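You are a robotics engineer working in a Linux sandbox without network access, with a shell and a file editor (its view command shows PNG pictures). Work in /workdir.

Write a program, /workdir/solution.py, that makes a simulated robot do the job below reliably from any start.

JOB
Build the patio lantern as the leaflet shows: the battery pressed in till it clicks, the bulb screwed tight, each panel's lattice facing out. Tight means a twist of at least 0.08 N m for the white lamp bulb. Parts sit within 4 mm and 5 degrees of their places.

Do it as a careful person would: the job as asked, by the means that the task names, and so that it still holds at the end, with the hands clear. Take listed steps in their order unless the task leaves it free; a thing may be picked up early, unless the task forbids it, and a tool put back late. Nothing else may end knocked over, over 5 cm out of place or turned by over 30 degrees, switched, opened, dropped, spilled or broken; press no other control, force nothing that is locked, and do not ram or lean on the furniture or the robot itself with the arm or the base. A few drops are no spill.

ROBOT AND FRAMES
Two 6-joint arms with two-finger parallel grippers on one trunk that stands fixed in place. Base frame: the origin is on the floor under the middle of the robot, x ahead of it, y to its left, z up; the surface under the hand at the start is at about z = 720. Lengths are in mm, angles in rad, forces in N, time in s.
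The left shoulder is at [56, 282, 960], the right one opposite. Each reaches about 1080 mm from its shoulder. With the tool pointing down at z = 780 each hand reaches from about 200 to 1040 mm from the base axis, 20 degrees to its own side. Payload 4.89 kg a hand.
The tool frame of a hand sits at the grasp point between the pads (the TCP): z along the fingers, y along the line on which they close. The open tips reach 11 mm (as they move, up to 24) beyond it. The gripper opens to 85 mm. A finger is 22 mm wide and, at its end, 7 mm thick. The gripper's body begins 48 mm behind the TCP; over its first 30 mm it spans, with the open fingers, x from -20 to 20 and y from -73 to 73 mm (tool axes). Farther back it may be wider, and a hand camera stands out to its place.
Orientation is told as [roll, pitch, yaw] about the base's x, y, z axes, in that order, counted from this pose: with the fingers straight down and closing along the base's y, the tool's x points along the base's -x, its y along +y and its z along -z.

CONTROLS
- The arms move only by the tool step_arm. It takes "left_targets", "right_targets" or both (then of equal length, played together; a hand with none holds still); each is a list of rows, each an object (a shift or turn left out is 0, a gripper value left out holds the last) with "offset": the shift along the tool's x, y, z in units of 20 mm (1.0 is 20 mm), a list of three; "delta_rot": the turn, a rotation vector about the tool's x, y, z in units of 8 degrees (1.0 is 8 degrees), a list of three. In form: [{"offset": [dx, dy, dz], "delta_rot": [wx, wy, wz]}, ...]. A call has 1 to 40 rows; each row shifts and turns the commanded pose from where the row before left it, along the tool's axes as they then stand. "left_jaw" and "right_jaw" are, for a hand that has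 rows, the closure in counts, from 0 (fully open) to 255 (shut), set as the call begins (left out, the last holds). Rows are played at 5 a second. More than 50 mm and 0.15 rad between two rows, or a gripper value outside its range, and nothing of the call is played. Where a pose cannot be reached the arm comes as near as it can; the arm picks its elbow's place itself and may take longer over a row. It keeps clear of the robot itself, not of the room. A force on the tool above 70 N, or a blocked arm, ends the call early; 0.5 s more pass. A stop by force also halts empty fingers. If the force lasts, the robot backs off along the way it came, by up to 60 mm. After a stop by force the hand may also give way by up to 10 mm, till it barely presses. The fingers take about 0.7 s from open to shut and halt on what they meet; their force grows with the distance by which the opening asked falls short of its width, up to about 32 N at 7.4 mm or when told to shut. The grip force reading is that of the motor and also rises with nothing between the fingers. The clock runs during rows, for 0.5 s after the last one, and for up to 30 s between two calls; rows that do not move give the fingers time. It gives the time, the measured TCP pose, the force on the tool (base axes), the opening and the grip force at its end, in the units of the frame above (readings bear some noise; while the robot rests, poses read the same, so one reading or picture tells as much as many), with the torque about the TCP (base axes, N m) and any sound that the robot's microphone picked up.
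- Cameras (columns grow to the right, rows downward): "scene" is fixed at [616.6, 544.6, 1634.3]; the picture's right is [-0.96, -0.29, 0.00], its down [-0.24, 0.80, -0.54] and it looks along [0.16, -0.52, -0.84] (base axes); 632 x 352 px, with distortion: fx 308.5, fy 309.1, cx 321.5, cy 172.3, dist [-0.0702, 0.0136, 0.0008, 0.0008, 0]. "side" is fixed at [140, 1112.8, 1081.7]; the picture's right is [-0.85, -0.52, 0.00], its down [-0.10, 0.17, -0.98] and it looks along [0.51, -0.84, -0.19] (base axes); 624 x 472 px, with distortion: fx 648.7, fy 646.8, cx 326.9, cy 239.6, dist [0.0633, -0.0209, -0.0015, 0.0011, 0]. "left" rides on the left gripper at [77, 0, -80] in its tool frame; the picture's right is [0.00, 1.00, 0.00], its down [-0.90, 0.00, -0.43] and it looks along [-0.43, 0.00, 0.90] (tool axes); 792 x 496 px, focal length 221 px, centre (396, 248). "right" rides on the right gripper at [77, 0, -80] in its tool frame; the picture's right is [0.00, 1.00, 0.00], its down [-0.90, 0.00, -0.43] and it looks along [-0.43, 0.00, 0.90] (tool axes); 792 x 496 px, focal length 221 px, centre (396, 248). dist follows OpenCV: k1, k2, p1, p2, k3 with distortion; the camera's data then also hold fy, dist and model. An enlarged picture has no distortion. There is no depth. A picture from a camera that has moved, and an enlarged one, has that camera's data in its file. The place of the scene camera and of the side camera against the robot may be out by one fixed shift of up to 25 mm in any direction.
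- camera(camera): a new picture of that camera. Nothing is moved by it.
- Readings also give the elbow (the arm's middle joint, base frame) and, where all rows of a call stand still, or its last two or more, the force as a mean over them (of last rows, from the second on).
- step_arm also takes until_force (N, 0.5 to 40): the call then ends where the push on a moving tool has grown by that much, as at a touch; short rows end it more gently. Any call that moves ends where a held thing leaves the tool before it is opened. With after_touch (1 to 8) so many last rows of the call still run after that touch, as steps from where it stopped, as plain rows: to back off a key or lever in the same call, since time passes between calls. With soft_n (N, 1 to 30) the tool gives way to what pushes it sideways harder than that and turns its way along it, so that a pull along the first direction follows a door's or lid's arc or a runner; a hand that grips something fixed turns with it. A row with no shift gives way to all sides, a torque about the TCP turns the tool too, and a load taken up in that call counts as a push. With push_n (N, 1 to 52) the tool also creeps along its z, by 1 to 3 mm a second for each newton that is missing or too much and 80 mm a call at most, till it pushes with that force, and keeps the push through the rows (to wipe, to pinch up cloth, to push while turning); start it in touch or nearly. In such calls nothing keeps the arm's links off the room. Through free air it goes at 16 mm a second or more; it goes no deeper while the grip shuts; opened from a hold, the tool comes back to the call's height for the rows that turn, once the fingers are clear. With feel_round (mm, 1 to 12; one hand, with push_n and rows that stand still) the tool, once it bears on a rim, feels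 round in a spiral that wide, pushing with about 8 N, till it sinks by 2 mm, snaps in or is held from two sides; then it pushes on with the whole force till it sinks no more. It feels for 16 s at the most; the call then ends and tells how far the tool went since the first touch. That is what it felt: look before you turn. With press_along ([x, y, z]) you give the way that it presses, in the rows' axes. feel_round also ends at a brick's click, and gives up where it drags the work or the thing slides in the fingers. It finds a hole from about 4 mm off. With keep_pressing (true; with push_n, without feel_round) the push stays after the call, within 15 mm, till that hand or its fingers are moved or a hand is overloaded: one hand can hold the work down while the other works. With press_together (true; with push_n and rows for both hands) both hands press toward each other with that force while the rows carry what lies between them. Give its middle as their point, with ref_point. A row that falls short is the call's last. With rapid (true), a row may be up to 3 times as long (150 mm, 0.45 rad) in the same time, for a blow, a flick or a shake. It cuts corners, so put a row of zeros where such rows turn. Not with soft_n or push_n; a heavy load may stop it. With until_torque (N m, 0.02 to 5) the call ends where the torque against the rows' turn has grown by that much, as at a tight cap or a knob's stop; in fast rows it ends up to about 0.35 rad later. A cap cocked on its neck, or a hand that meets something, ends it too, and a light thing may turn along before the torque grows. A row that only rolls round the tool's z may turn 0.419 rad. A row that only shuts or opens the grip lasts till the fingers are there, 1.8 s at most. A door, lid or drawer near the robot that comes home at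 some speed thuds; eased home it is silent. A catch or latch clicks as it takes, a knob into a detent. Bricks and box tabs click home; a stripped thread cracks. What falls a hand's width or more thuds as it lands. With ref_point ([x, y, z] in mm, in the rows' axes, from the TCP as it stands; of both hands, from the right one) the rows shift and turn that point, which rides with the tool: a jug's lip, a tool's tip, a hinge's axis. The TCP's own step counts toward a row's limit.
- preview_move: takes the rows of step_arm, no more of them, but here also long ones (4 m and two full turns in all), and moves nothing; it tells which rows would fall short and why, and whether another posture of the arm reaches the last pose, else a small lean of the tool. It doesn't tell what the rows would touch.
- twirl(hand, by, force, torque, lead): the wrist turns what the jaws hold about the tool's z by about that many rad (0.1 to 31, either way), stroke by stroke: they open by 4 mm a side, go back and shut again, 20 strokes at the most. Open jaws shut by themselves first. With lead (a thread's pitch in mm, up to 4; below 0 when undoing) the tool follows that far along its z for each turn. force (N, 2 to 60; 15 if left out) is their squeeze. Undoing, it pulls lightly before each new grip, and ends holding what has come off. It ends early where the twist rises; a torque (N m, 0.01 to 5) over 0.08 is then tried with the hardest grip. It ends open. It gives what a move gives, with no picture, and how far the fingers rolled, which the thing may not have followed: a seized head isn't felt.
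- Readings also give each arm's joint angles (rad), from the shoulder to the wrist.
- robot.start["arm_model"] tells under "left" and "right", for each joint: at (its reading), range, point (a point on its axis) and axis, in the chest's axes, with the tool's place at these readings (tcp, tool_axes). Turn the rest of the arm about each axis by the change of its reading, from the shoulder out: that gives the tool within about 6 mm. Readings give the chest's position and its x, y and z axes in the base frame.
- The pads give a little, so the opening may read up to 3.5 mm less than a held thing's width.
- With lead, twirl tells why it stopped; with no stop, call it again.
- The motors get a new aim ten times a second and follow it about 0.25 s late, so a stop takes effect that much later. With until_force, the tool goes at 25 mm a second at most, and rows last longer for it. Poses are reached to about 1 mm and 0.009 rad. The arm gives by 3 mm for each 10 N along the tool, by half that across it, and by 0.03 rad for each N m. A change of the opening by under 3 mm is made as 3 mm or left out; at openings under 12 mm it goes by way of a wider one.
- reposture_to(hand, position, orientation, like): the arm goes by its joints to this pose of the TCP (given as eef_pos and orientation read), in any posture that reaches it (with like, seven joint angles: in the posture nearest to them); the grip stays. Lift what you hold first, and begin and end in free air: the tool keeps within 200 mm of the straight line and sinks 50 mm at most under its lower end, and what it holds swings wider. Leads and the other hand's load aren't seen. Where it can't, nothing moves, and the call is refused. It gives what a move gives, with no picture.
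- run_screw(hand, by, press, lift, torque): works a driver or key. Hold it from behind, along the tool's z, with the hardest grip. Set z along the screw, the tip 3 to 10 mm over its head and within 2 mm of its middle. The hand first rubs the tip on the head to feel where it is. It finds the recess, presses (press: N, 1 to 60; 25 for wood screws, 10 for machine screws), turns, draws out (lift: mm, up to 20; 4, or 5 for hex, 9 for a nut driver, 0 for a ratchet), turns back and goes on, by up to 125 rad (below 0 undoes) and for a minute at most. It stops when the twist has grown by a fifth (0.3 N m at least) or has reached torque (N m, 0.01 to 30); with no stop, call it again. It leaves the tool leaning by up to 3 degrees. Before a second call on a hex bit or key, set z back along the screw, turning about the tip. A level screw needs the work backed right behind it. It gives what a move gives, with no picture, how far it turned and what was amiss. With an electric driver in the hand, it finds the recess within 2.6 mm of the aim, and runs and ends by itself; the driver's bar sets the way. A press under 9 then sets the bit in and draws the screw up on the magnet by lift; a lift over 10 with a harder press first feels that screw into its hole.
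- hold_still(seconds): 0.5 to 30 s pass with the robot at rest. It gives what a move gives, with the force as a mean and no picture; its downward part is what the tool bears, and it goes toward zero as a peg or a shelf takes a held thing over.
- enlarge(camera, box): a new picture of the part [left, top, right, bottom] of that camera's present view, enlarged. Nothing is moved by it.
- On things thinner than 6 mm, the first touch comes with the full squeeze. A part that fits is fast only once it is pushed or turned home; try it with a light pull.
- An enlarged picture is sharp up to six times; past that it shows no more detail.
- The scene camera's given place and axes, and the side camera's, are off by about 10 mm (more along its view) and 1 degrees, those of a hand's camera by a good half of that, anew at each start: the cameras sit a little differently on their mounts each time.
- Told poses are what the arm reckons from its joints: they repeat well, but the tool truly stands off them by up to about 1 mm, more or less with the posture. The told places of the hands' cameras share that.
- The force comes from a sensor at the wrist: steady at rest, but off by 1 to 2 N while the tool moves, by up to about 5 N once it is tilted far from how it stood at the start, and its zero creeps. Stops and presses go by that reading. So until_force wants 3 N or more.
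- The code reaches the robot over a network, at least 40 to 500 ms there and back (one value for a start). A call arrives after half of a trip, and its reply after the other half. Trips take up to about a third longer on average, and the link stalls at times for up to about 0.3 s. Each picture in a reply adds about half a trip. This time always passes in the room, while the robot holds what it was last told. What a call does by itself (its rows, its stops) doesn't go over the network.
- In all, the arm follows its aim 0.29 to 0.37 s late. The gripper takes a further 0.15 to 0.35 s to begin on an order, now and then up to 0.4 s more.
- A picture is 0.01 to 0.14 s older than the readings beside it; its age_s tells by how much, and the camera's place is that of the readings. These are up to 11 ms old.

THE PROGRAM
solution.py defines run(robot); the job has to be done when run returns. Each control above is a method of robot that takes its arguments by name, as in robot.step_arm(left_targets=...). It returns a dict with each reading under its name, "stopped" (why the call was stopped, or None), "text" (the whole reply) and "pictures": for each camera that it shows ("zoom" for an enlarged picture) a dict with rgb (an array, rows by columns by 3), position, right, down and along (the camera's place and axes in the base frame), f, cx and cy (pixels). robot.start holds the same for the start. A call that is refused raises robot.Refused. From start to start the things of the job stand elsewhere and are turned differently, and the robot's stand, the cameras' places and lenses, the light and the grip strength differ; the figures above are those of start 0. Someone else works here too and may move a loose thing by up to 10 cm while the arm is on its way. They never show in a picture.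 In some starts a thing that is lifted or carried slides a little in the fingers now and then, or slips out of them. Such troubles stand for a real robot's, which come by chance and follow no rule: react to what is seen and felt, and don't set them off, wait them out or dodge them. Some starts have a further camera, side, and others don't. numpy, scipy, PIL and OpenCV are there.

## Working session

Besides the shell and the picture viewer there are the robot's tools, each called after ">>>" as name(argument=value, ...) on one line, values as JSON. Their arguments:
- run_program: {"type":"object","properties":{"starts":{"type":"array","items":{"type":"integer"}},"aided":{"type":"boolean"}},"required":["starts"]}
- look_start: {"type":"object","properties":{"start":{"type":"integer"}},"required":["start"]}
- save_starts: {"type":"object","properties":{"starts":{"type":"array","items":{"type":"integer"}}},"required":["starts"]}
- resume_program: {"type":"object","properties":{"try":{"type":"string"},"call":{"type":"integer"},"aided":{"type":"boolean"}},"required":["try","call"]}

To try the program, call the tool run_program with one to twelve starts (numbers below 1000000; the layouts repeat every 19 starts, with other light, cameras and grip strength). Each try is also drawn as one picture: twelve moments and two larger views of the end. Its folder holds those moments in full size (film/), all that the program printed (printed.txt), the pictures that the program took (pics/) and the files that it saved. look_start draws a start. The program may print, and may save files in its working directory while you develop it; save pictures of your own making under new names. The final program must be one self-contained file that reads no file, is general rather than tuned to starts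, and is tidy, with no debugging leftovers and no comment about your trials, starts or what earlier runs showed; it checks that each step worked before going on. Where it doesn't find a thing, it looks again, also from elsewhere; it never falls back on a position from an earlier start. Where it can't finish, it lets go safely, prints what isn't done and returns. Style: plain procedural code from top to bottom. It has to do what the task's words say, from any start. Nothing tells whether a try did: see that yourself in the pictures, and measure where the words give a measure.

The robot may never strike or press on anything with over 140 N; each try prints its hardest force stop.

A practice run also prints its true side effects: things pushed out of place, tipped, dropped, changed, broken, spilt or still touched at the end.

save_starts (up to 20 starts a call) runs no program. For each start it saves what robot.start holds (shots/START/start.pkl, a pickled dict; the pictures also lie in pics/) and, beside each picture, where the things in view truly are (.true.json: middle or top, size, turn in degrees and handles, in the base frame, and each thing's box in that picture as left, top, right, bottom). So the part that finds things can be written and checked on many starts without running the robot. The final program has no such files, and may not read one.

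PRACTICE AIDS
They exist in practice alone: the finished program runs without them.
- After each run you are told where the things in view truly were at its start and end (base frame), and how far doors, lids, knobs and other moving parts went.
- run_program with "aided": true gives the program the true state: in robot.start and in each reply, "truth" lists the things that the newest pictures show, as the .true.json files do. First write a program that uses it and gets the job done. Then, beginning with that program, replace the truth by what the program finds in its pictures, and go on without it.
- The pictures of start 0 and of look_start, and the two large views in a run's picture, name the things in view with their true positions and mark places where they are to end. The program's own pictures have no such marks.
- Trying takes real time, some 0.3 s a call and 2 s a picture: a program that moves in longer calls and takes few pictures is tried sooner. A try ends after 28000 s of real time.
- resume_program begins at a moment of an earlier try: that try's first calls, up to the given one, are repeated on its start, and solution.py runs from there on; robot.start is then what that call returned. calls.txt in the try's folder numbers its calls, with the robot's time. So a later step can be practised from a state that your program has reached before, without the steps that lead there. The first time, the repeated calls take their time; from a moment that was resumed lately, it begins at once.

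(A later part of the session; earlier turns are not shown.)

```bash
cd /workdir && wc -l src/*.py dev/*.py && cat build.sh && cat src/p1_model.py src/p2_motion.py
```

```text
   347 src/p1_model.py
   182 src/p2_motion.py
   277 src/p3_vision.py
   386 src/p3b_looking.py
   654 src/p4_steps.py
    55 dev/aid.py
    24 dev/e1.py
    23 dev/e2.py
    55 dev/e3.py
    39 dev/e4.py
    23 dev/e5.py
     7 dev/e6.py
    57 dev/fit0.py
    49 dev/kin.py
    63 dev/lib0.py
   101 dev/log.py
    72 dev/mock.py
    10 dev/mont.py
     9 dev/ov.py
    10 dev/sub.py
    10 dev/t_kin.py
    34 dev/t_pairs.py
    19 dev/t_survey.py
     8 dev/t_watch.py
    16 dev/tr.py
    13 dev/troubles.py
    25 dev/u.py
    43 dev/vu.py
  2611 total
#!/bin/sh
# dev build (with logging) or final build: ./build.sh [final]
cd /workdir
cat src/p1_model.py src/p2_motion.py src/p3_vision.py src/p3b_looking.py src/p4_steps.py > solution.py
[ "$1" = final ] || cat dev/log.py >> solution.py
python3 -c "import ast;ast.parse(open('solution.py').read())"
"""Builds the patio lantern: base, battery, bulb, four posts, four panels, roof.

Lengths are in mm and poses are 4 x 4 matrices in the robot's base frame. A part's own frame has its
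origin in the middle of its foot and z pointing up, as the part stands in the finished lantern.
"""
from types import SimpleNamespace

import cv2
import numpy as np
from numpy.linalg import inv, norm
from scipy.optimize import least_squares
from scipy.spatial import ConvexHull
from scipy.spatial.transform import Rotation


class Setback(Exception):
    """A step did not work out and has to be tried afresh."""


# ---------------------------------------------------------------- poses

def frame(at=(0, 0, 0), x=0.0, y=0.0, z=0.0):
    """The pose at a point, turned about x, then y, then z by so many degrees."""
    pose = np.eye(4)
    pose[:3, :3] = Rotation.from_euler('xyz', [x, y, z], degrees=True).as_matrix()
    pose[:3, 3] = at
    return pose


def pointing(at, yaw=0.0, lean=0.0):
    """A tool pose with the fingers down; a positive lean lowers the camera's side."""
    return frame(at, y=180 - lean, z=yaw)


def screw(change):
    """The pose made of a shift and a rotation vector."""
    pose = np.eye(4)
    pose[:3, :3] = cv2.Rodrigues(np.array(change[3:6], float))[0]
    pose[:3, 3] = change[:3]
    return pose


def shifted(pose, by):
    pose = pose.copy()
    pose[..., :3, 3] += by
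    return pose


def raised(pose, by):
    return shifted(pose, (0, 0, by))


def placed(pose, points):
    """Points given in a pose's frame, seen from outside it."""
    return points @ np.swapaxes(pose[..., :3, :3], -1, -2) + pose[..., None, :3, 3]


def apart(a, b):
    """Distance and angle in degrees between two poses."""
    return norm(a[:3, 3] - b[:3, 3]), np.degrees(Rotation.from_matrix(a[:3, :3].T @ b[:3, :3]).magnitude())


def heading(pose):
    return np.degrees(np.arctan2(pose[1, 0], pose[0, 0]))


def line(start, end, step):
    """Poses on the straight way from one pose to another, both included."""
    turn = Rotation.from_matrix(start[:3, :3].T @ end[:3, :3]).as_rotvec()
    way = end[:3, 3] - start[:3, 3]
    count = max(1, int(np.ceil(max(norm(way) / step, norm(turn) / 0.1))))
    return np.array([shifted(start @ screw(np.r_[0, 0, 0, turn * t]), way * t) for t in np.linspace(0, 1, count + 1)])


# ---------------------------------------------------------------- the kit

TABLE = 720.0
UP = np.array([0, 0, 1.0])
QUARTERS = (0, 90, 180, 270)

# Each kind of thing as boxes: middle, half size.
SOLIDS = {
    'base': [((0, 0, 6), (82, 82, 6)), ((0, 0, 21), (78, 78, 9)), ((0, 12, 33), (14, 14, 3)), ((0, 12, 41), (4, 4, 6))],
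    'battery': [((0, 0, 18), (29.7, 10.6, 17.7))],
    'bulb': [((0, 0, 37), (18, 18, 37))],
    'post': [((0, 0, 78), (10, 10, 78))],
    'panel': [((0, 0, 69.5), (51.5, 2.15, 69.5))],
    'roof': [((0, 0, 6), (76, 76, 6)), ((0, 0, 14.5), (82.7, 82.7, 2.5)), ((0, 0, 21), (42, 42, 4)), ((0, 0, 40), (11.7, 11.7, 16))],
    'post holder': [((0, 0, 17), (35, 125, 17))],
    'panel holder': [((0, 0, 14), (66, 120, 14))],
    'leaflet': [((2, 0, 153), (2, 210, 153))],
}

# Where the parts stand in their holders, and where they belong on the base. A panel's lattice faces its -y.
STORED = {
    'post': [frame((0, y, 10)) for y in (-93, -31, 31, 93)],
    'panel': [frame((0, y + 1, 8), x=3) for y in (-90, -30, 30, 90)],
}
SEATS = {
    'battery': [frame((0, -32, 14))],
    'bulb': [frame((0, 12, 36))],
    'post': [frame(z=turn) @ frame((58, 58, 14)) for turn in QUARTERS],
    'panel': [frame(z=turn) @ frame((0, -58, 30)) for turn in QUARTERS],
    'roof': [frame((0, 0, 159))],
}
# How far above its seat a part first meets the lantern, and the turns about z that leave it the same.
DEPTH = {'battery': 16, 'bulb': 11, 'post': 16, 'panel': 140, 'roof': 10}
TURNS = {'battery': (0, 180), 'bulb': range(0, 360, 30), 'post': QUARTERS, 'panel': (0,), 'roof': QUARTERS}


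def outline(kind):
    """Points along the edges of a thing's boxes."""
    points = []
    for middle, half in SOLIDS[kind]:
        ticks = [np.linspace(-1, 1, int(h / 9) + 2) for h in half]
        grid = np.stack(np.meshgrid(*ticks), -1).reshape(-1, 3)
        points.append(middle + grid[(abs(grid) == 1).sum(1) >= 2] * half)
    return np.vstack(points)


def add_thing(cell, kind, pose, on=None):
    thing = SimpleNamespace(kind=kind, pose=pose, on=on, number=len(cell.things), tries=0, fast=kind not in ('battery', 'bulb'))
    cell.things.append(thing)
    return thing


def all_of(cell, kind):
    return [thing for thing in cell.things if thing.kind == kind]


def the(cell, kind):
    return all_of(cell, kind)[0]


def riders(cell, thing):
    return [other for other in cell.things if other.on is thing]


def relocate(cell, thing, pose):
    """Notes a thing's new pose; what stands in it goes along."""
    for rider in riders(cell, thing):
        rider.pose = pose @ inv(thing.pose) @ rider.pose
    thing.pose = pose


def besides(cell, thing):
    """All else that rests on the table."""
    return [other for other in cell.things if other is not thing and other.on not in ('lost', *SIDE)]


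def free_seats(cell, thing, host, seats):
    taken = [other.pose for other in besides(cell, thing) if other.kind == thing.kind]
    return [seat for seat in seats if all(apart(host.pose @ seat, pose)[0] > 15 for pose in taken)]


def upright(thing):
    return thing.pose[2, 2] > 0.9


def centre_of(kind):
    return np.array(SOLIDS[kind][0][0], float)


def middle_of(thing):
    return placed(thing.pose, centre_of(thing.kind)[None])[0]


def upended(thing):
    """A thing's pose with top and foot changed round."""
    return thing.pose @ frame(2 * centre_of(thing.kind), y=180)


def squared(pose, own, wanted):
    """A pose turned the shortest way that makes one direction run along another."""
    axis = np.cross(own, wanted)
    turn = axis / max(norm(axis), 1e-9) * np.arctan2(norm(axis), own @ wanted)
    return frame(pose[:3, 3]) @ screw(np.r_[0, 0, 0, turn]) @ frame(-pose[:3, 3]) @ pose


def nearest_axis(thing, direction):
    """Of a thing's six axis directions, the one nearest to a direction."""
    axes = np.vstack([thing.pose[:3, :3].T, -thing.pose[:3, :3].T])
    return axes[np.argmax(axes @ direction)]


def attitude_of(thing):
    """A thing's pose when laid flat on its lowest side, counted from the point on the ground under its middle."""
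    pose = squared(thing.pose, nearest_axis(thing, UP), UP)
    middle = placed(pose, centre_of(thing.kind)[None])[0]
    return shifted(pose, (-middle[0], -middle[1], -placed(pose, outline(thing.kind))[:, 2].min()))


def gaps(points, things):
    """Each point's distance from the nearest of these things."""
    nearest = np.full(points.shape[:-1], 1000.0)
    for thing in things:
        local = (points - thing.pose[:3, 3]) @ thing.pose[:3, :3]
        for middle, half in SOLIDS[thing.kind]:
            nearest = np.minimum(nearest, norm(np.maximum(abs(local - middle) - half, 0), axis=-1))
    return nearest


def free_run(solids, starts, ends):
    """How much of each straight way, as a share, is covered before it runs into a box; a solid is a pose and boxes."""
    share = np.ones(len(starts))
    for pose, boxes in solids:
        start, way = (starts - pose[:3, 3]) @ pose[:3, :3], (ends - starts) @ pose[:3, :3] + 1e-9
        for middle, half in boxes:
            a, b = [(middle - start + side * (np.array(half) - 0.3)) / way for side in (-1, 1)]
            entry = np.maximum(np.minimum(a, b).max(1), 0)
            share = np.where(entry < np.maximum(a, b).min(1), np.minimum(share, entry), share)
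    return share


def inside_table(cell, points):
    """How far each point lies inside the table's edge."""
    return -(points[..., :2] @ cell.table[:, :2].T + cell.table[:, 2]).max(-1)


def heights(cell, spots, things):
    """The height of the topmost surface at each spot."""
    floor = np.c_[spots[:, :2], np.zeros(len(spots))]
    tops = 1500 * (1 - free_run([(thing.pose, SOLIDS[thing.kind]) for thing in things], floor + 1500 * UP, floor))
    return np.maximum(tops, TABLE * (inside_table(cell, spots) > 0))


# ---------------------------------------------------------------- the arms

SIDE = {'left': 1.0, 'right': -1.0}
OTHER = {'left': 'right', 'right': 'left'}
SHOULDER = np.array([60.0, 420.0, 960.0])
TRUNK = np.array([200.0, 480.0, 1080.0])
UPPER_ARM, FOREARM, WRIST_ASIDE, WRIST_AHEAD, TOOL_LENGTH = 425.0, 392.0, 134.0, 100.0, 242.0
JOINT_LOW = np.array([-2.9, -1.55, 0.25, -1.05, 0.35, -2.98])
JOINT_HIGH = np.array([2.9, 1.9, 2.65, 4.6, 2.8, 2.98])

# Balls (x, y, z, radius) round the gripper's body, its camera and the wrist, in the tool's frame.
HAND_BALLS = np.array([
    (0, 0, -68, 24), (0, 42, -88, 26), (0, -42, -88, 26), (0, 0, -108, 40), (0, 0, -150, 42), (0, 0, -195, 42),
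    (0, 0, -242, 45), (0, 0, -275, 42), (50, 0, -110, 24), (82, 0, -91, 32)], float)


def turned(vectors, axis, angles):
    """Each vector turned about a coordinate axis by its own angle."""
    i, j = (axis + 1) % 3, (axis + 2) % 3
    result = vectors.copy()
    result[:, i] = np.cos(angles) * vectors[:, i] - np.sin(angles) * vectors[:, j]
    result[:, j] = np.sin(angles) * vectors[:, i] + np.cos(angles) * vectors[:, j]
    return result


def joints_for(hand, tools):
    """Joint angles for a stack of tool poses; NaN where the arm cannot get there."""
    mirror = np.array([1, SIDE[hand], 1])
    x, z = tools[:, :3, 0] * mirror, tools[:, :3, 2] * mirror
    wrist = tools[:, :3, 3] * mirror - TOOL_LENGTH * z - SHOULDER
    with np.errstate(invalid='ignore'):
        out = np.sqrt(wrist[:, 0] ** 2 + wrist[:, 1] ** 2 - WRIST_ASIDE ** 2)
        swing = np.arctan2(wrist[:, 1], wrist[:, 0]) + np.arctan2(WRIST_ASIDE, out)
        x, z = turned(x, 2, -swing), turned(z, 2, -swing)
        bend, pitch = np.arccos(-z[:, 1]), np.arctan2(-z[:, 0], -z[:, 2])
        ahead, up = out - WRIST_AHEAD * np.cos(pitch), wrist[:, 2] + WRIST_AHEAD * np.sin(pitch)
        elbow = np.arccos((ahead ** 2 + up ** 2 - UPPER_ARM ** 2 - FOREARM ** 2) / (2 * UPPER_ARM * FOREARM))
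    lift = np.arctan2(ahead, up) - np.arctan2(FOREARM * np.sin(elbow), UPPER_ARM + FOREARM * np.cos(elbow))
    x = turned(turned(x, 1, -pitch), 0, -bend)
    joints = np.c_[-swing, lift, elbow, lift + elbow - pitch, bend, np.arctan2(x[:, 2], -x[:, 0])]
    joints[np.isnan(elbow)] = np.nan
    return joints


def reachable(hand, tools, spare=0.0):
    """Which poses lie inside the joints' ranges, with that many rad to spare."""
    joints = joints_for(hand, tools)
    return np.all((joints > JOINT_LOW + spare) & (joints < JOINT_HIGH - spare), 1)


def arm_points(hand, joints):
    """Elbow, end of the forearm and the two wrist joints for a stack of joint angles."""
    slope, pitch, none = joints[:, 1] + joints[:, 2], joints[:, 1] + joints[:, 2] - joints[:, 3], 0 * joints[:, 0]
    elbow = UPPER_ARM * np.c_[np.sin(joints[:, 1]), none, np.cos(joints[:, 1])]
    end = elbow + FOREARM * np.c_[np.sin(slope), none, np.cos(slope)]
    inner = end - (0, WRIST_ASIDE, 0)
    outer = inner + WRIST_AHEAD * np.c_[np.cos(pitch), none, -np.sin(pitch)]
    return [(turned(point, 2, -joints[:, 0]) + SHOULDER) * (1, SIDE[hand], 1) for point in (elbow, end, inner, outer)]


def tools_for(hand, joints):
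    """Tool poses for a stack of joint angles."""
    axes = []
    for axis in ((-1.0, 0, 0), (0, -1.0, 0)):
        axis = turned(turned(np.tile(axis, (len(joints), 1)), 1, joints[:, 5]), 0, joints[:, 4])
        axis = turned(turned(axis, 1, joints[:, 1] + joints[:, 2] - joints[:, 3]), 2, -joints[:, 0])
        axes.append(axis * (1, SIDE[hand], 1))
    x, z = axes
    tools = np.tile(np.eye(4), (len(joints), 1, 1))
    tools[:, :3] = np.stack([x, np.cross(z, x), z, arm_points(hand, joints)[3] + TOOL_LENGTH * z], -1)
    return tools


def tip_reach(opening):
    """How far the finger tips reach beyond the TCP."""
    return 24.3 - 57 * (1 - np.sqrt(1 - (opening / 114 - 0.104) ** 2))


def finger_balls(opening):
    tip, half = tip_reach(opening), opening / 2
    links = [(x, half + 3.5, tip - 3.5, 3.5) for x in (-7.5, 7.5)] + [(x, half + 5, tip - 15, 7) for x in (-5, 5)]
    links += [(0, half + 7, tip - 32, 13), (0, 0.6 * half + 26, tip - 68, 22)]
    return np.array([(x, side * y, z, radius) for x, y, z, radius in links for side in (1, -1)])


def arm_balls(hand, tools, opening):
    """Middles and radii of balls that cover the arm at each tool pose; the first ten are the fingers."""
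    elbow, end, inner, outer = arm_points(hand, joints_for(hand, tools))
    links = [elbow + (end - elbow) * t for t in np.linspace(0, 1, 6)]
    links += [end + (inner - end) * t for t in (-0.2, 0.5, 1)] + [inner + (outer - inner) * t for t in (-0.25, 0.5)]
    own = np.vstack([finger_balls(opening), HAND_BALLS])
    middles = np.concatenate([placed(tools, own[:, :3]), np.stack(links, 1)], 1)
    return middles, np.r_[own[:, 3], 65, np.full(len(links) - 1, 46)]


def between_arms(hand, tools, other_tool):
    """The gap between the two arms for each pose of one hand."""
    middles, radii = arm_balls(hand, tools, 85)
    others, other_radii = arm_balls(OTHER[hand], other_tool[None], 85)
    return (norm(middles[:, :, None] - others[0], axis=-1) - radii[:, None] - other_radii).min((1, 2))


def room(cell, hand, tools, opening, ignore=(), load=None, other_arm=True):
    """The least gap, at each tool pose, between the arm with its load and all else; negative out of reach."""
    least = np.full(len(tools), -100.0)
    fine = reachable(hand, tools, -0.03)
    if not fine.any():
        return least
    things = [thing for thing in cell.things if thing.on != hand and not any(thing is x for x in ignore)]
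    middles, radii = arm_balls(hand, tools[fine], opening)
    gap = (gaps(middles, things) - radii).min(1)
    above = middles[..., 2] - radii - TABLE
    above[:, :10] *= 20  # the fingers may come much closer to the table than the rest
    gap = np.minimum(gap, np.maximum(above, -inside_table(cell, middles) - radii).min(1))
    gap = np.minimum(gap, (norm(np.maximum(abs(middles) - TRUNK, 0), axis=-1) - radii).min(1))
    if load is not None:
        gap = np.minimum(gap, gaps(placed(tools[fine], load), things).min(1))
    if other_arm:
        gap = np.minimum(gap, between_arms(hand, tools[fine], cell.aim[OTHER[hand]]) - 30)
    least[fine] = gap
    return least

# ---------------------------------------------------------------- moving

STILL = {'offset': [0, 0, 0]}
HIGHWAY = TABLE + 190
PARKING = {hand: pointing((470, 540 * side, TABLE + 360), -45 * side, 20) for hand, side in SIDE.items()}


def tool_pose(cell, hand):
    return frame(cell.reading[hand + '_eef_pos'], *np.degrees(cell.reading[hand + '_orientation'])) @ frame(y=180)


def opening_of(cell, hand):
    return cell.reading[hand + '_opening']


def held_by(cell, hand):
    return next((thing for thing in cell.things if thing.on == hand), None)


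def take_reading(cell, reply):
    cell.reading = reply
    for hand in SIDE:
        thing = held_by(cell, hand)
        if thing:
            relocate(cell, thing, tool_pose(cell, hand) @ inv(thing.grip))
    return reply


def rebase(cell, hand):
    """Counts further moves from where the hand is measured to be."""
    cell.aim[hand] = tool_pose(cell, hand)


def play(cell, hand, rows, opening=None, **options):
    """Plays rows of any number, and tells whether they all ran."""
    if opening is not None:
        options[hand + '_jaw'], cell.shut[hand] = int(round(255 * (1 - opening / 85))), opening == 0
    for first in range(0, len(rows), 40):
        reply = take_reading(cell, cell.robot.step_arm(**{hand + '_targets': rows[first:first + 40]}, **options))
        cut_short = bool(reply['stopped']) or 'out of reach' in reply['text']
        if cut_short or 'push_n' in options:
            rebase(cell, hand)
        thing = held_by(cell, hand)
        if thing and opening_of(cell, hand) < thing.width - 2.5:
            thing.on = 'lost'
            relocate(cell, thing, raised(thing.pose, TABLE - placed(thing.pose, outline(thing.kind))[:, 2].min()))
            raise Setback(f'the {thing.kind} slipped out of the fingers')
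        if cut_short:
            return False
    return True


def follow(cell, hand, path, opening=None, rest=0, **options):
    """Moves along poses that begin at the hand's present aim, and tells whether nothing stopped it."""
    steps = inv(path[:-1]) @ path[1:]
    turns = Rotation.from_matrix(steps[:, :3, :3]).as_rotvec() / np.radians(8)
    rows = [{'offset': (step[:3, 3] / 20).tolist(), 'delta_rot': turn.tolist()} for step, turn in zip(steps, turns)]
    cell.aim[hand] = path[-1]
    return play(cell, hand, rows + [STILL] * rest, opening, **options)


def set_jaws(cell, hand, opening):
    play(cell, hand, [STILL] * 2, opening)


def glide(cell, hand, goal, step=25.0, **options):
    return follow(cell, hand, line(cell.aim[hand], goal, step), **options)


def settle(cell, hand):
    """Makes up for what the hand, in free air, stands off its aim."""
    goal = cell.aim[hand]
    for _ in range(2):
        distance, angle = apart(tool_pose(cell, hand), goal)
        if distance > 1.5 or angle > 0.5:
            rebase(cell, hand)
            glide(cell, hand, goal, 10, rest=1)


def go(cell, hand, goal, step=25.0):
    """Moves in a straight line through free air."""
    if not glide(cell, hand, goal, step, rest=1):
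        raise Setback(f'the {hand} hand was stopped on its way')
    settle(cell, hand)


def ascent(hand, tool, height):
    """The way up to a height, drawn in toward the shoulder where the arm's reach asks for it."""
    inward = SHOULDER * (1, SIDE[hand], 1) - tool[:3, 3]
    inward[2] = 0
    pulls = np.arange(0, 200, 4.0)[:, None] * inward / norm(inward)
    path = [tool]
    for rise in np.arange(12, height - tool[2, 3] + 12, 12.0):
        choices = shifted(np.tile(raised(tool, rise), (len(pulls), 1, 1)), pulls)
        path.append(choices[np.argmax(reachable(hand, choices, -0.01))])


def route(cell, hand, start, goal, opening, load=None, ignore=(), other_arm=True):
    """A clear way up, across and down again as three stacks of poses, or None."""
    hanging = np.vstack([(0, 0, 24)] + ([load] if load is not None else []))
    lowest = max(pose[2, 3] - placed(pose, hanging)[:, 2].min() for pose in (start, goal))
    ends = room(cell, hand, np.array([start, goal]), opening, ignore, load, other_arm)
    for extra in (0, 35, 70, 120, 180) if reachable(hand, goal[None], -0.03)[0] else ():
        height = max(HIGHWAY + lowest, min(start[2, 3], goal[2, 3])) + extra
        up, down = ascent(hand, start, height), ascent(hand, goal, height)[::-1]
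        first, last = joints_for(hand, np.array([up[-1], down[0]]))
        if np.isnan(first + last).any():
            continue
        count = int(max(abs(last - first).max() / 0.04, apart(up[-1], down[0])[0] / 12)) + 2
        across = tools_for(hand, np.linspace(first, last, count))
        needed = (min(12, ends[0] - 2), min(15, ends.min() + 5), min(12, ends[1] - 2))
        legs = (up, across, down)
        if all(room(cell, hand, leg, opening, ignore, load, other_arm).min() >= gap for leg, gap in zip(legs, needed)):
            return legs
    return None


def load_of(kind, grip):
    """A held thing's outline in the tool's frame."""
    return placed(inv(grip), outline(kind))


def thinned(path):
    """As few of a path's poses as the length of a row allows."""
    kept = [path[0]]
    for pose, following in zip(path[1:], path[2:]):
        distance, angle = apart(kept[-1], following)
        if distance > 38 or angle > 7:
            kept.append(pose)
    return np.vstack([path[:1]] + [line(a, b, 45)[1:] for a, b in zip(kept, kept[1:] + [path[-1]])])


def travel(cell, hand, goal, opening=None):
    """Takes the hand over everything on the table to a pose in free air."""
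    thing, other = held_by(cell, hand), OTHER[hand]
    load = load_of(thing.kind, thing.grip) if thing else None
    width = max(opening_of(cell, hand), opening or 0)
    if hand == cell.watcher:
        cell.watcher = None
    legs = route(cell, hand, cell.aim[hand], goal, width, load)
    crowded = other == cell.watcher and not between_arms(hand, goal[None], cell.aim[other])[0] > 70
    if (legs is None or crowded) and goal is not PARKING[hand]:
        park(cell, other)
        legs = route(cell, hand, cell.aim[hand], goal, width, load)
    if legs is None:
        raise Setback(f'there is no clear way for the {hand} hand')
    for leg, options in zip(legs, ({}, {'opening': opening, 'rest': 1}, {'rest': 2, 'until_force': 15})):
        if len(leg) > 1 and not follow(cell, hand, thinned(leg), **options):
            raise Setback(f'the {hand} hand was stopped on its way')
    settle(cell, hand)


def park(cell, hand):
    if apart(cell.aim[hand], PARKING[hand])[0] > 20:
        travel(cell, hand, PARKING[hand])


def take_hand(cell, hand):
    """Makes this the working hand and gets the other out of its way."""
    cell.hand = hand
    if cell.watcher != OTHER[hand]:
        park(cell, OTHER[hand])


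def post_watcher(cell, host, depth):
    """Has the idle hand look at a thing across its corner, clear of the working arm on its way down so far."""
    hand, working = OTHER[cell.hand], cell.aim[cell.hand]
    bearings, distances = [values.ravel() for values in np.meshgrid(np.arange(70, 151, 5.0) * SIDE[hand], (340, 410, 500, 620))]
    tools = np.array([frame(host.pose[:3, 3], z=bearing) @ pointing((distance, 0, 410), 180, 35 + distance / 20)
                      for bearing, distance in zip(bearings, distances)])
    costs = abs((bearings - heading(host.pose)) % 90 - 45) + 0.1 * distances
    costs += 0.15 * np.minimum(norm(tools[:, :3, 3] - cell.aim[hand][:3, 3], axis=1), 80)
    fine = reachable(hand, tools, 0.15) & (tools[:, 1, 3] * SIDE[hand] > 200) & (room(cell, hand, tools, 85) > 50)
    fine &= between_arms(hand, tools, raised(working, -depth)) > 80
    for i in np.argsort(costs):
        if fine[i] and route(cell, hand, cell.aim[hand], tools[i], 85):
            if apart(cell.aim[hand], tools[i])[0] > 20:
                travel(cell, hand, tools[i])
            cell.watcher = hand
            return
```

```bash
cd /workdir && cat src/p3_vision.py
```

```text
# ---------------------------------------------------------------- the edges that things show

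def edge(a, b):
    """Points along a straight edge, each followed by the edge's direction."""
    a, b = np.array(a, float), np.array(b, float)
    count = max(2, int(round(norm(b - a) ** 0.7 / 1.8)))
    along = (np.arange(count)[:, None] + 0.75) / (count + 0.5)
    return np.c_[a + (b - a) * along, np.tile((b - a) / norm(b - a), (count, 1))]


def corners_of(half_x, half_y, z, x=0.0, y=0.0):
    return [(x + i * half_x, y + j * half_y, z) for i, j in ((1, 1), (-1, 1), (-1, -1), (1, -1))]


def loop(corners):
    return np.vstack([edge(a, b) for a, b in zip(corners, corners[1:] + corners[:1])])


def struts(lower, upper):
    return np.vstack([edge(a, b) for a, b in zip(lower, upper)])


def block(half_x, half_y, bottom, top):
    lower, upper = corners_of(half_x, half_y, bottom), corners_of(half_x, half_y, top)
    return np.vstack([loop(lower), loop(upper), struts(lower, upper)])


def circle(radius, z, y=0.0, count=20):
    cos, sin = np.cos(np.arange(count) * 2 * np.pi / count), np.sin(np.arange(count) * 2 * np.pi / count)
    return np.c_[radius * cos, y + radius * sin, np.full(count, z), -sin, cos, np.zeros(count)]


def carried(pose, edges):
    return np.c_[placed(pose, edges[:, :3]), edges[:, 3:] @ pose[:3, :3].T]


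def post_end(z):
    """The outline of a post's end, with a groove in each side."""
    side = [((10, -10, z), (10, -2.8, z)), ((10, 2.8, z), (10, 10, z)), ((6, -2.8, z), (6, 2.8, z))]
    return np.vstack([carried(frame(z=turn), edge(a, b)) for turn in QUARTERS for a, b in side])


EDGES = {
    'base': np.vstack([loop(corners_of(78, 78, 30)), loop(corners_of(32.3, 13.3, 30, 0, -32)), circle(20, 36, 12)]
                      + [loop(corners_of(12.3, 12.3, 30, x, y)) for x in (-58, 58) for y in (-58, 58)]),
    'battery': block(29.7, 10.6, 0.3, 35.7),
    'post': np.vstack([post_end(0), post_end(156), struts(corners_of(10, 10, 0), corners_of(10, 10, 156))]),
    'panel': block(51.5, 2.15, 0, 139),
    'roof': np.vstack([loop(corners_of(82.7, 82.7, 17)), block(11.7, 11.7, 31.5, 55.8)]),
    'post holder': np.vstack([loop(corners_of(35, 125, 34)), loop(corners_of(35, 125, 0))]),
    'panel holder': np.vstack([loop(corners_of(66, 120, 28)), loop(corners_of(66, 120, 0))]),
    'leaflet': loop([(0, 210, 0), (0, -210, 0), (0, -210, 306), (0, 210, 306)]),
}


def bulb_edges(eye):
    """The bulb's contour as seen from a point in its own frame."""
    facing = frame(z=np.degrees(np.arctan2(eye[1], eye[0])))
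    distance = max(np.hypot(eye[0], eye[1]), 1e-6)
    sides = []
    for radius, bottom, top in ((17, 0, 14), (18, 14, 56)):
        if distance > radius:
            x, y = radius ** 2 / distance, radius * np.sqrt(1 - (radius / distance) ** 2)
            sides += [edge((x, side * y, bottom), (x, side * y, top)) for side in (1, -1)]
    foot = circle(17, 0, count=24)
    foot = foot[(foot[:, 0] * distance > 17 ** 2) | (eye[2] < 0)]
    away = np.hypot(distance, eye[2] - 56)
    towards = frame((0, 0, 56), y=np.degrees(np.arctan2(distance, eye[2] - 56)))
    dome = carried(towards, circle(18 * np.sqrt(1 - (18 / away) ** 2), 18 ** 2 / away, count=32))
    return carried(facing, np.vstack(sides + [foot, dome[dome[:, 2] >= 56]]))


def edges_of(thing, eye):
    return carried(thing.pose, bulb_edges(placed(inv(thing.pose), eye[None])[0]) if thing.kind == 'bulb' else EDGES[thing.kind])


def hand_boxes(opening):
    """The gripper as boxes in the tool's frame, for what it hides."""
    tip, half = tip_reach(opening), opening / 2
    boxes = [((0, 0, -64), (20, 30 + half / 2, 18)), ((0, 0, -190), (36, 40, 105))]
    for side in (1, -1):
        boxes += [((0, side * (half + 4), tip - 19), (12, 4.5, 20)), ((0, side * (half + 14), tip - 44), (15, 14, 26))]
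    return boxes


def unhidden(cell, view, points, skip=None):
    """Which points a view shows past the things and the hands."""
    solids = [(thing.pose, SOLIDS[thing.kind]) for thing in cell.things if thing.on != 'lost' and thing is not skip]
    return free_run(solids + view.hands, points, view.pose[:3, 3]) == 1


def edges_seen(cell, view, thing):
    """The edges of a thing, and of what stands in it, that a view should show."""
    eye = view.pose[:3, 3]
    parts = []
    for part in [thing] + riders(cell, thing):
        edges = edges_of(part, eye)
        parts.append(edges[unhidden(cell, view, edges[:, :3], part if part.kind == 'bulb' else None)])
    edges = np.vstack(parts)
    rays = edges[:, :3] - eye
    crossing = norm(np.cross(rays, edges[:, 3:]), axis=1) > 0.08 * norm(rays, axis=1)
    return edges[crossing & in_picture(view, edges[:, :3])]


# ---------------------------------------------------------------- pictures

WIDTH, HEIGHT, FOCAL = 792, 496, 221.1
MOUNT = frame((77, 0, -80), y=-25.5) @ frame(z=90)


def pixels(view, points):
    local = (points - view.pose[:3, 3]) @ view.pose[:3, :3]
    return view.centre + view.focal * local[..., :2] / np.maximum(local[..., 2:], 1e-3)


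def in_picture(view, points):
    at = pixels(view, points)
    return np.all((at > 5) & (at < np.array(view.rgb.shape[1::-1]) - 5), -1)


def sample(image, at):
    at = (at - 0.5).astype(np.float32)
    return cv2.remap(image, at[..., 0], at[..., 1], cv2.INTER_LINEAR)


def view_from(cell, hand, picture):
    pose = np.eye(4)
    pose[:3, :3] = Rotation.from_matrix(np.array([picture['right'], picture['down'], picture['along']]).T).as_matrix()
    pose[:3, 3] = picture['position']
    rgb = cv2.GaussianBlur(np.asarray(picture['rgb'], np.float32), (0, 0), 0.8)
    hands = [(tool_pose(cell, either), hand_boxes(opening_of(cell, either))) for either in SIDE]
    return SimpleNamespace(hand=hand, hands=hands, rgb=rgb, pose=pose @ cell.mount_error[hand], focal=picture['f'],
                           centre=np.array([picture['cx'], picture['cy']]), fields={})


def picture_of(cell, hand, points, margin=15):
    """A hand's picture, enlarged to just hold these points and so many mm round them."""
    pose = tool_pose(cell, hand) @ MOUNT @ cell.mount_error[hand]
    whole = np.array([WIDTH, HEIGHT])
    camera = SimpleNamespace(pose=pose, focal=FOCAL, centre=whole / 2)
    spread = margin * np.vstack([np.eye(3), -np.eye(3)])
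    at = np.clip(pixels(camera, (points[:, None] + spread).reshape(-1, 3)), 0, whole)
    size = whole * np.clip((np.ptp(at, axis=0) / whole).max(), 1 / 6, 1)
    corner = np.clip((at.min(0) + at.max(0) - size) / 2, 0, whole - size)
    box = [int(value) for value in np.r_[corner, corner + size]]
    return view_from(cell, hand, cell.robot.enlarge(camera=hand, box=box)['pictures']['zoom'])


def edge_field(view, blur):
    """For each pixel, how plainly an edge runs within so many pixels, as the cosine and sine of its doubled angle."""
    if blur not in view.fields:
        light = view.rgb.mean(2, keepdims=True) + 25
        gx, gy = [cv2.Sobel(view.rgb, cv2.CV_32F, *order, scale=1 / 8) / light for order in ((1, 0), (0, 1))]
        doubled = np.dstack([(gy * gy - gx * gx).sum(2), -2 * (gx * gy).sum(2)])
        doubled /= norm(doubled, axis=2, keepdims=True) + 0.05 ** 2
        field = max(1.5, blur) * (cv2.GaussianBlur(doubled, (0, 0), blur) - 0.7 * cv2.GaussianBlur(doubled, (0, 0), 2.5 * blur))
        view.fields[blur] = field / np.hypot(1, norm(field, axis=2, keepdims=True))
    return view.fields[blur]


# ---------------------------------------------------------------- fitting things to pictures

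def scores(view, edges, poses, blur):
    """How well edges lie on the picture's when carried by each of these poses; blur is in mm."""
    total = np.zeros(len(poses), np.float32)
    if len(edges):
        depth = norm(placed(poses[::len(poses) // 50 + 1], edges[:, :3]).mean((0, 1)) - view.pose[:3, 3])
        field = edge_field(view, max(1.0, round(2 * blur * view.focal / depth) / 2))
        points, directions = np.float32(np.c_[edges[:, :3], np.ones(len(edges))].T), np.float32(edges[:, 3:].T)
        for first in range(0, len(poses), 1000):
            rows = np.float32(np.swapaxes(inv(view.pose)[:3] @ poses[first:first + 1000], 0, 1))
            (x, y, z), (dx, dy, dz) = rows @ points, rows[..., :3] @ directions
            x, y = x / z, y / z
            dx, dy = dx - x * dz, dy - y * dz
            u, v = [float(view.focal) * value + (float(centre) - 0.5) for value, centre in zip((x, y), view.centre)]
            found = cv2.remap(field, u, v, cv2.INTER_LINEAR)
            along = (found[..., 0] * (dx * dx - dy * dy) + found[..., 1] * 2 * dx * dy) / (dx * dx + dy * dy + 1e-6)
            total[first:first + 1000] = along.sum(1)
    return total


def combined(turns, shifts):
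    """Each of some poses followed by each of some shifts."""
    return shifted(np.repeat(turns, len(shifts), 0), np.tile(shifts, (len(turns), 1)))


def grid(*ranges):
    return np.stack(np.meshgrid(*ranges, indexing='ij'), -1).reshape(-1, len(ranges))


def steps(reach, step):
    return np.arange(-reach, reach + step / 2, step)


def best_move(cell, views, thing, pivot, turns, shifts, blur=1.3):
    """Of some turns about a pivot and some shifts, the pair that brings a thing best onto the pictures."""
    moves = combined(pivot @ np.array(turns) @ inv(pivot), shifts)
    total = sum(scores(view, edges_seen(cell, view, thing), moves, blur) for view in views)
    return moves[np.argmax(total - 0.1 * np.tile(norm(shifts, axis=1), len(turns)))]


def nudge(cell, views, thing, *search):
    relocate(cell, thing, best_move(cell, views, thing, *search) @ thing.pose)


def match_edges(view, edges, reach):
    """For each edge point: the direction across it, how far that way the picture's edge lies, and mm per pixel."""
    points = edges[:, :3]
    across = np.cross(points - view.pose[:3, 3], edges[:, 3:])
    across /= norm(across, axis=1, keepdims=True)
    at = pixels(view, points)
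    along = pixels(view, points + edges[:, 3:]) - at
    along /= norm(along, axis=1, keepdims=True)
    normal = np.c_[-along[:, 1], along[:, 0]]
    scale = 1 / ((pixels(view, points + across) - at) * normal).sum(1)
    offsets = steps(16, 0.5)
    line_at = at[:, None] + offsets[:, None] * normal[:, None]
    profile = np.mean([sample(view.rgb, line_at + k * along[:, None]) for k in (-3, -1.5, 0, 1.5, 3)], 0)
    slope = norm(profile[:, 2:] - profile[:, :-2], axis=2)
    before, here, after = slope[:, :-2], slope[:, 1:-1], slope[:, 2:]
    contrast = here / (profile[:, 2:-2].mean(2) + 25)
    nearness = offsets[2:-2] / np.maximum(reach / abs(scale), 2)[:, None]
    merit = np.sqrt(contrast) * np.exp(-1.5 * nearness ** 2)
    merit *= (here > before) & (here >= after) & (contrast > 0.03) & (abs(nearness) < 1.3)
    best = np.arange(len(points)), merit.argmax(1)
    between = 0.25 * (before[best] - after[best]) / np.minimum(before[best] - 2 * here[best] + after[best], -1e-6)
    return across, np.where(merit[best] > 0, (offsets[2:-2][best[1]] + between) * scale, np.nan), abs(scale)


def refine(cell, views, movers):
    """Fits poses to the pictures' edges. A mover is a thing, a pivot, and its doubt in mm and degrees about that.

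    All views but the first may give a little, as the two arms do not quite agree on where they are.
    """
    views = views[:1] + [SimpleNamespace(**vars(view)) for view in views[1:]]
    things = [mover[0] for mover in movers]
    movers = movers + [(view, view.pose, (1, 1, 1, 0.2, 0.2, 0.1)) for view in views[1:]]
    doubt = np.concatenate([np.r_[spread[:3], np.radians(spread[3:])] for _, _, spread in movers])
    moved = np.zeros(len(doubt))
    for reach in (2.5, 2.0, 1.5, 1.0, 0.8):
        slopes, misses = [np.zeros((0, len(doubt)))], [np.zeros(0)]
        for view in views:
            for thing in things:
                edges = edges_seen(cell, view, thing)
                if len(edges):
                    across, miss, scale = match_edges(view, edges, reach)
                    blocks = [((mover is thing) - (mover is view)) * np.c_[
                        across @ pivot[:3, :3], np.cross(edges[:, :3] - pivot[:3, 3], across) @ pivot[:3, :3]]
                        for mover, pivot, _ in movers]
                    noise, found = 0.2 + 0.6 * scale, np.isfinite(miss)
                    slopes.append((np.hstack(blocks) * doubt / noise[:, None])[found])
                    misses.append((miss / noise)[found])
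        slopes, misses, step = np.vstack(slopes), np.concatenate(misses), np.zeros(len(doubt))
        for _ in range(6):
            weights = 0.3 / (1 + ((misses - slopes @ step) / reach) ** 2) ** 2
            step = np.linalg.solve((slopes.T * weights) @ slopes + np.eye(len(doubt)), (slopes.T * weights) @ misses - moved)
        moved += step
        for (mover, pivot, _), change in zip(movers, (step * doubt).reshape(-1, 6)):
            relocate(cell, mover, pivot @ screw(change) @ inv(pivot) @ mover.pose)
    return [agreement(cell, views, thing) for thing in things]


def edges_met(cell, views, thing):
    """How many of a thing's edge points the pictures show where they should be, and out of how many."""
    hits = count = 0
    for view in views:
        edges = edges_seen(cell, view, thing)
        if len(edges):
            _, miss, scale = match_edges(view, edges, 0.8)
            hits, count = hits + np.sum(abs(miss) < 0.4 + 0.8 * scale), count + len(edges)
    return hits, count


def agreement(cell, views, thing):
    hits, count = edges_met(cell, views, thing)
    return hits / max(count, 25)
```

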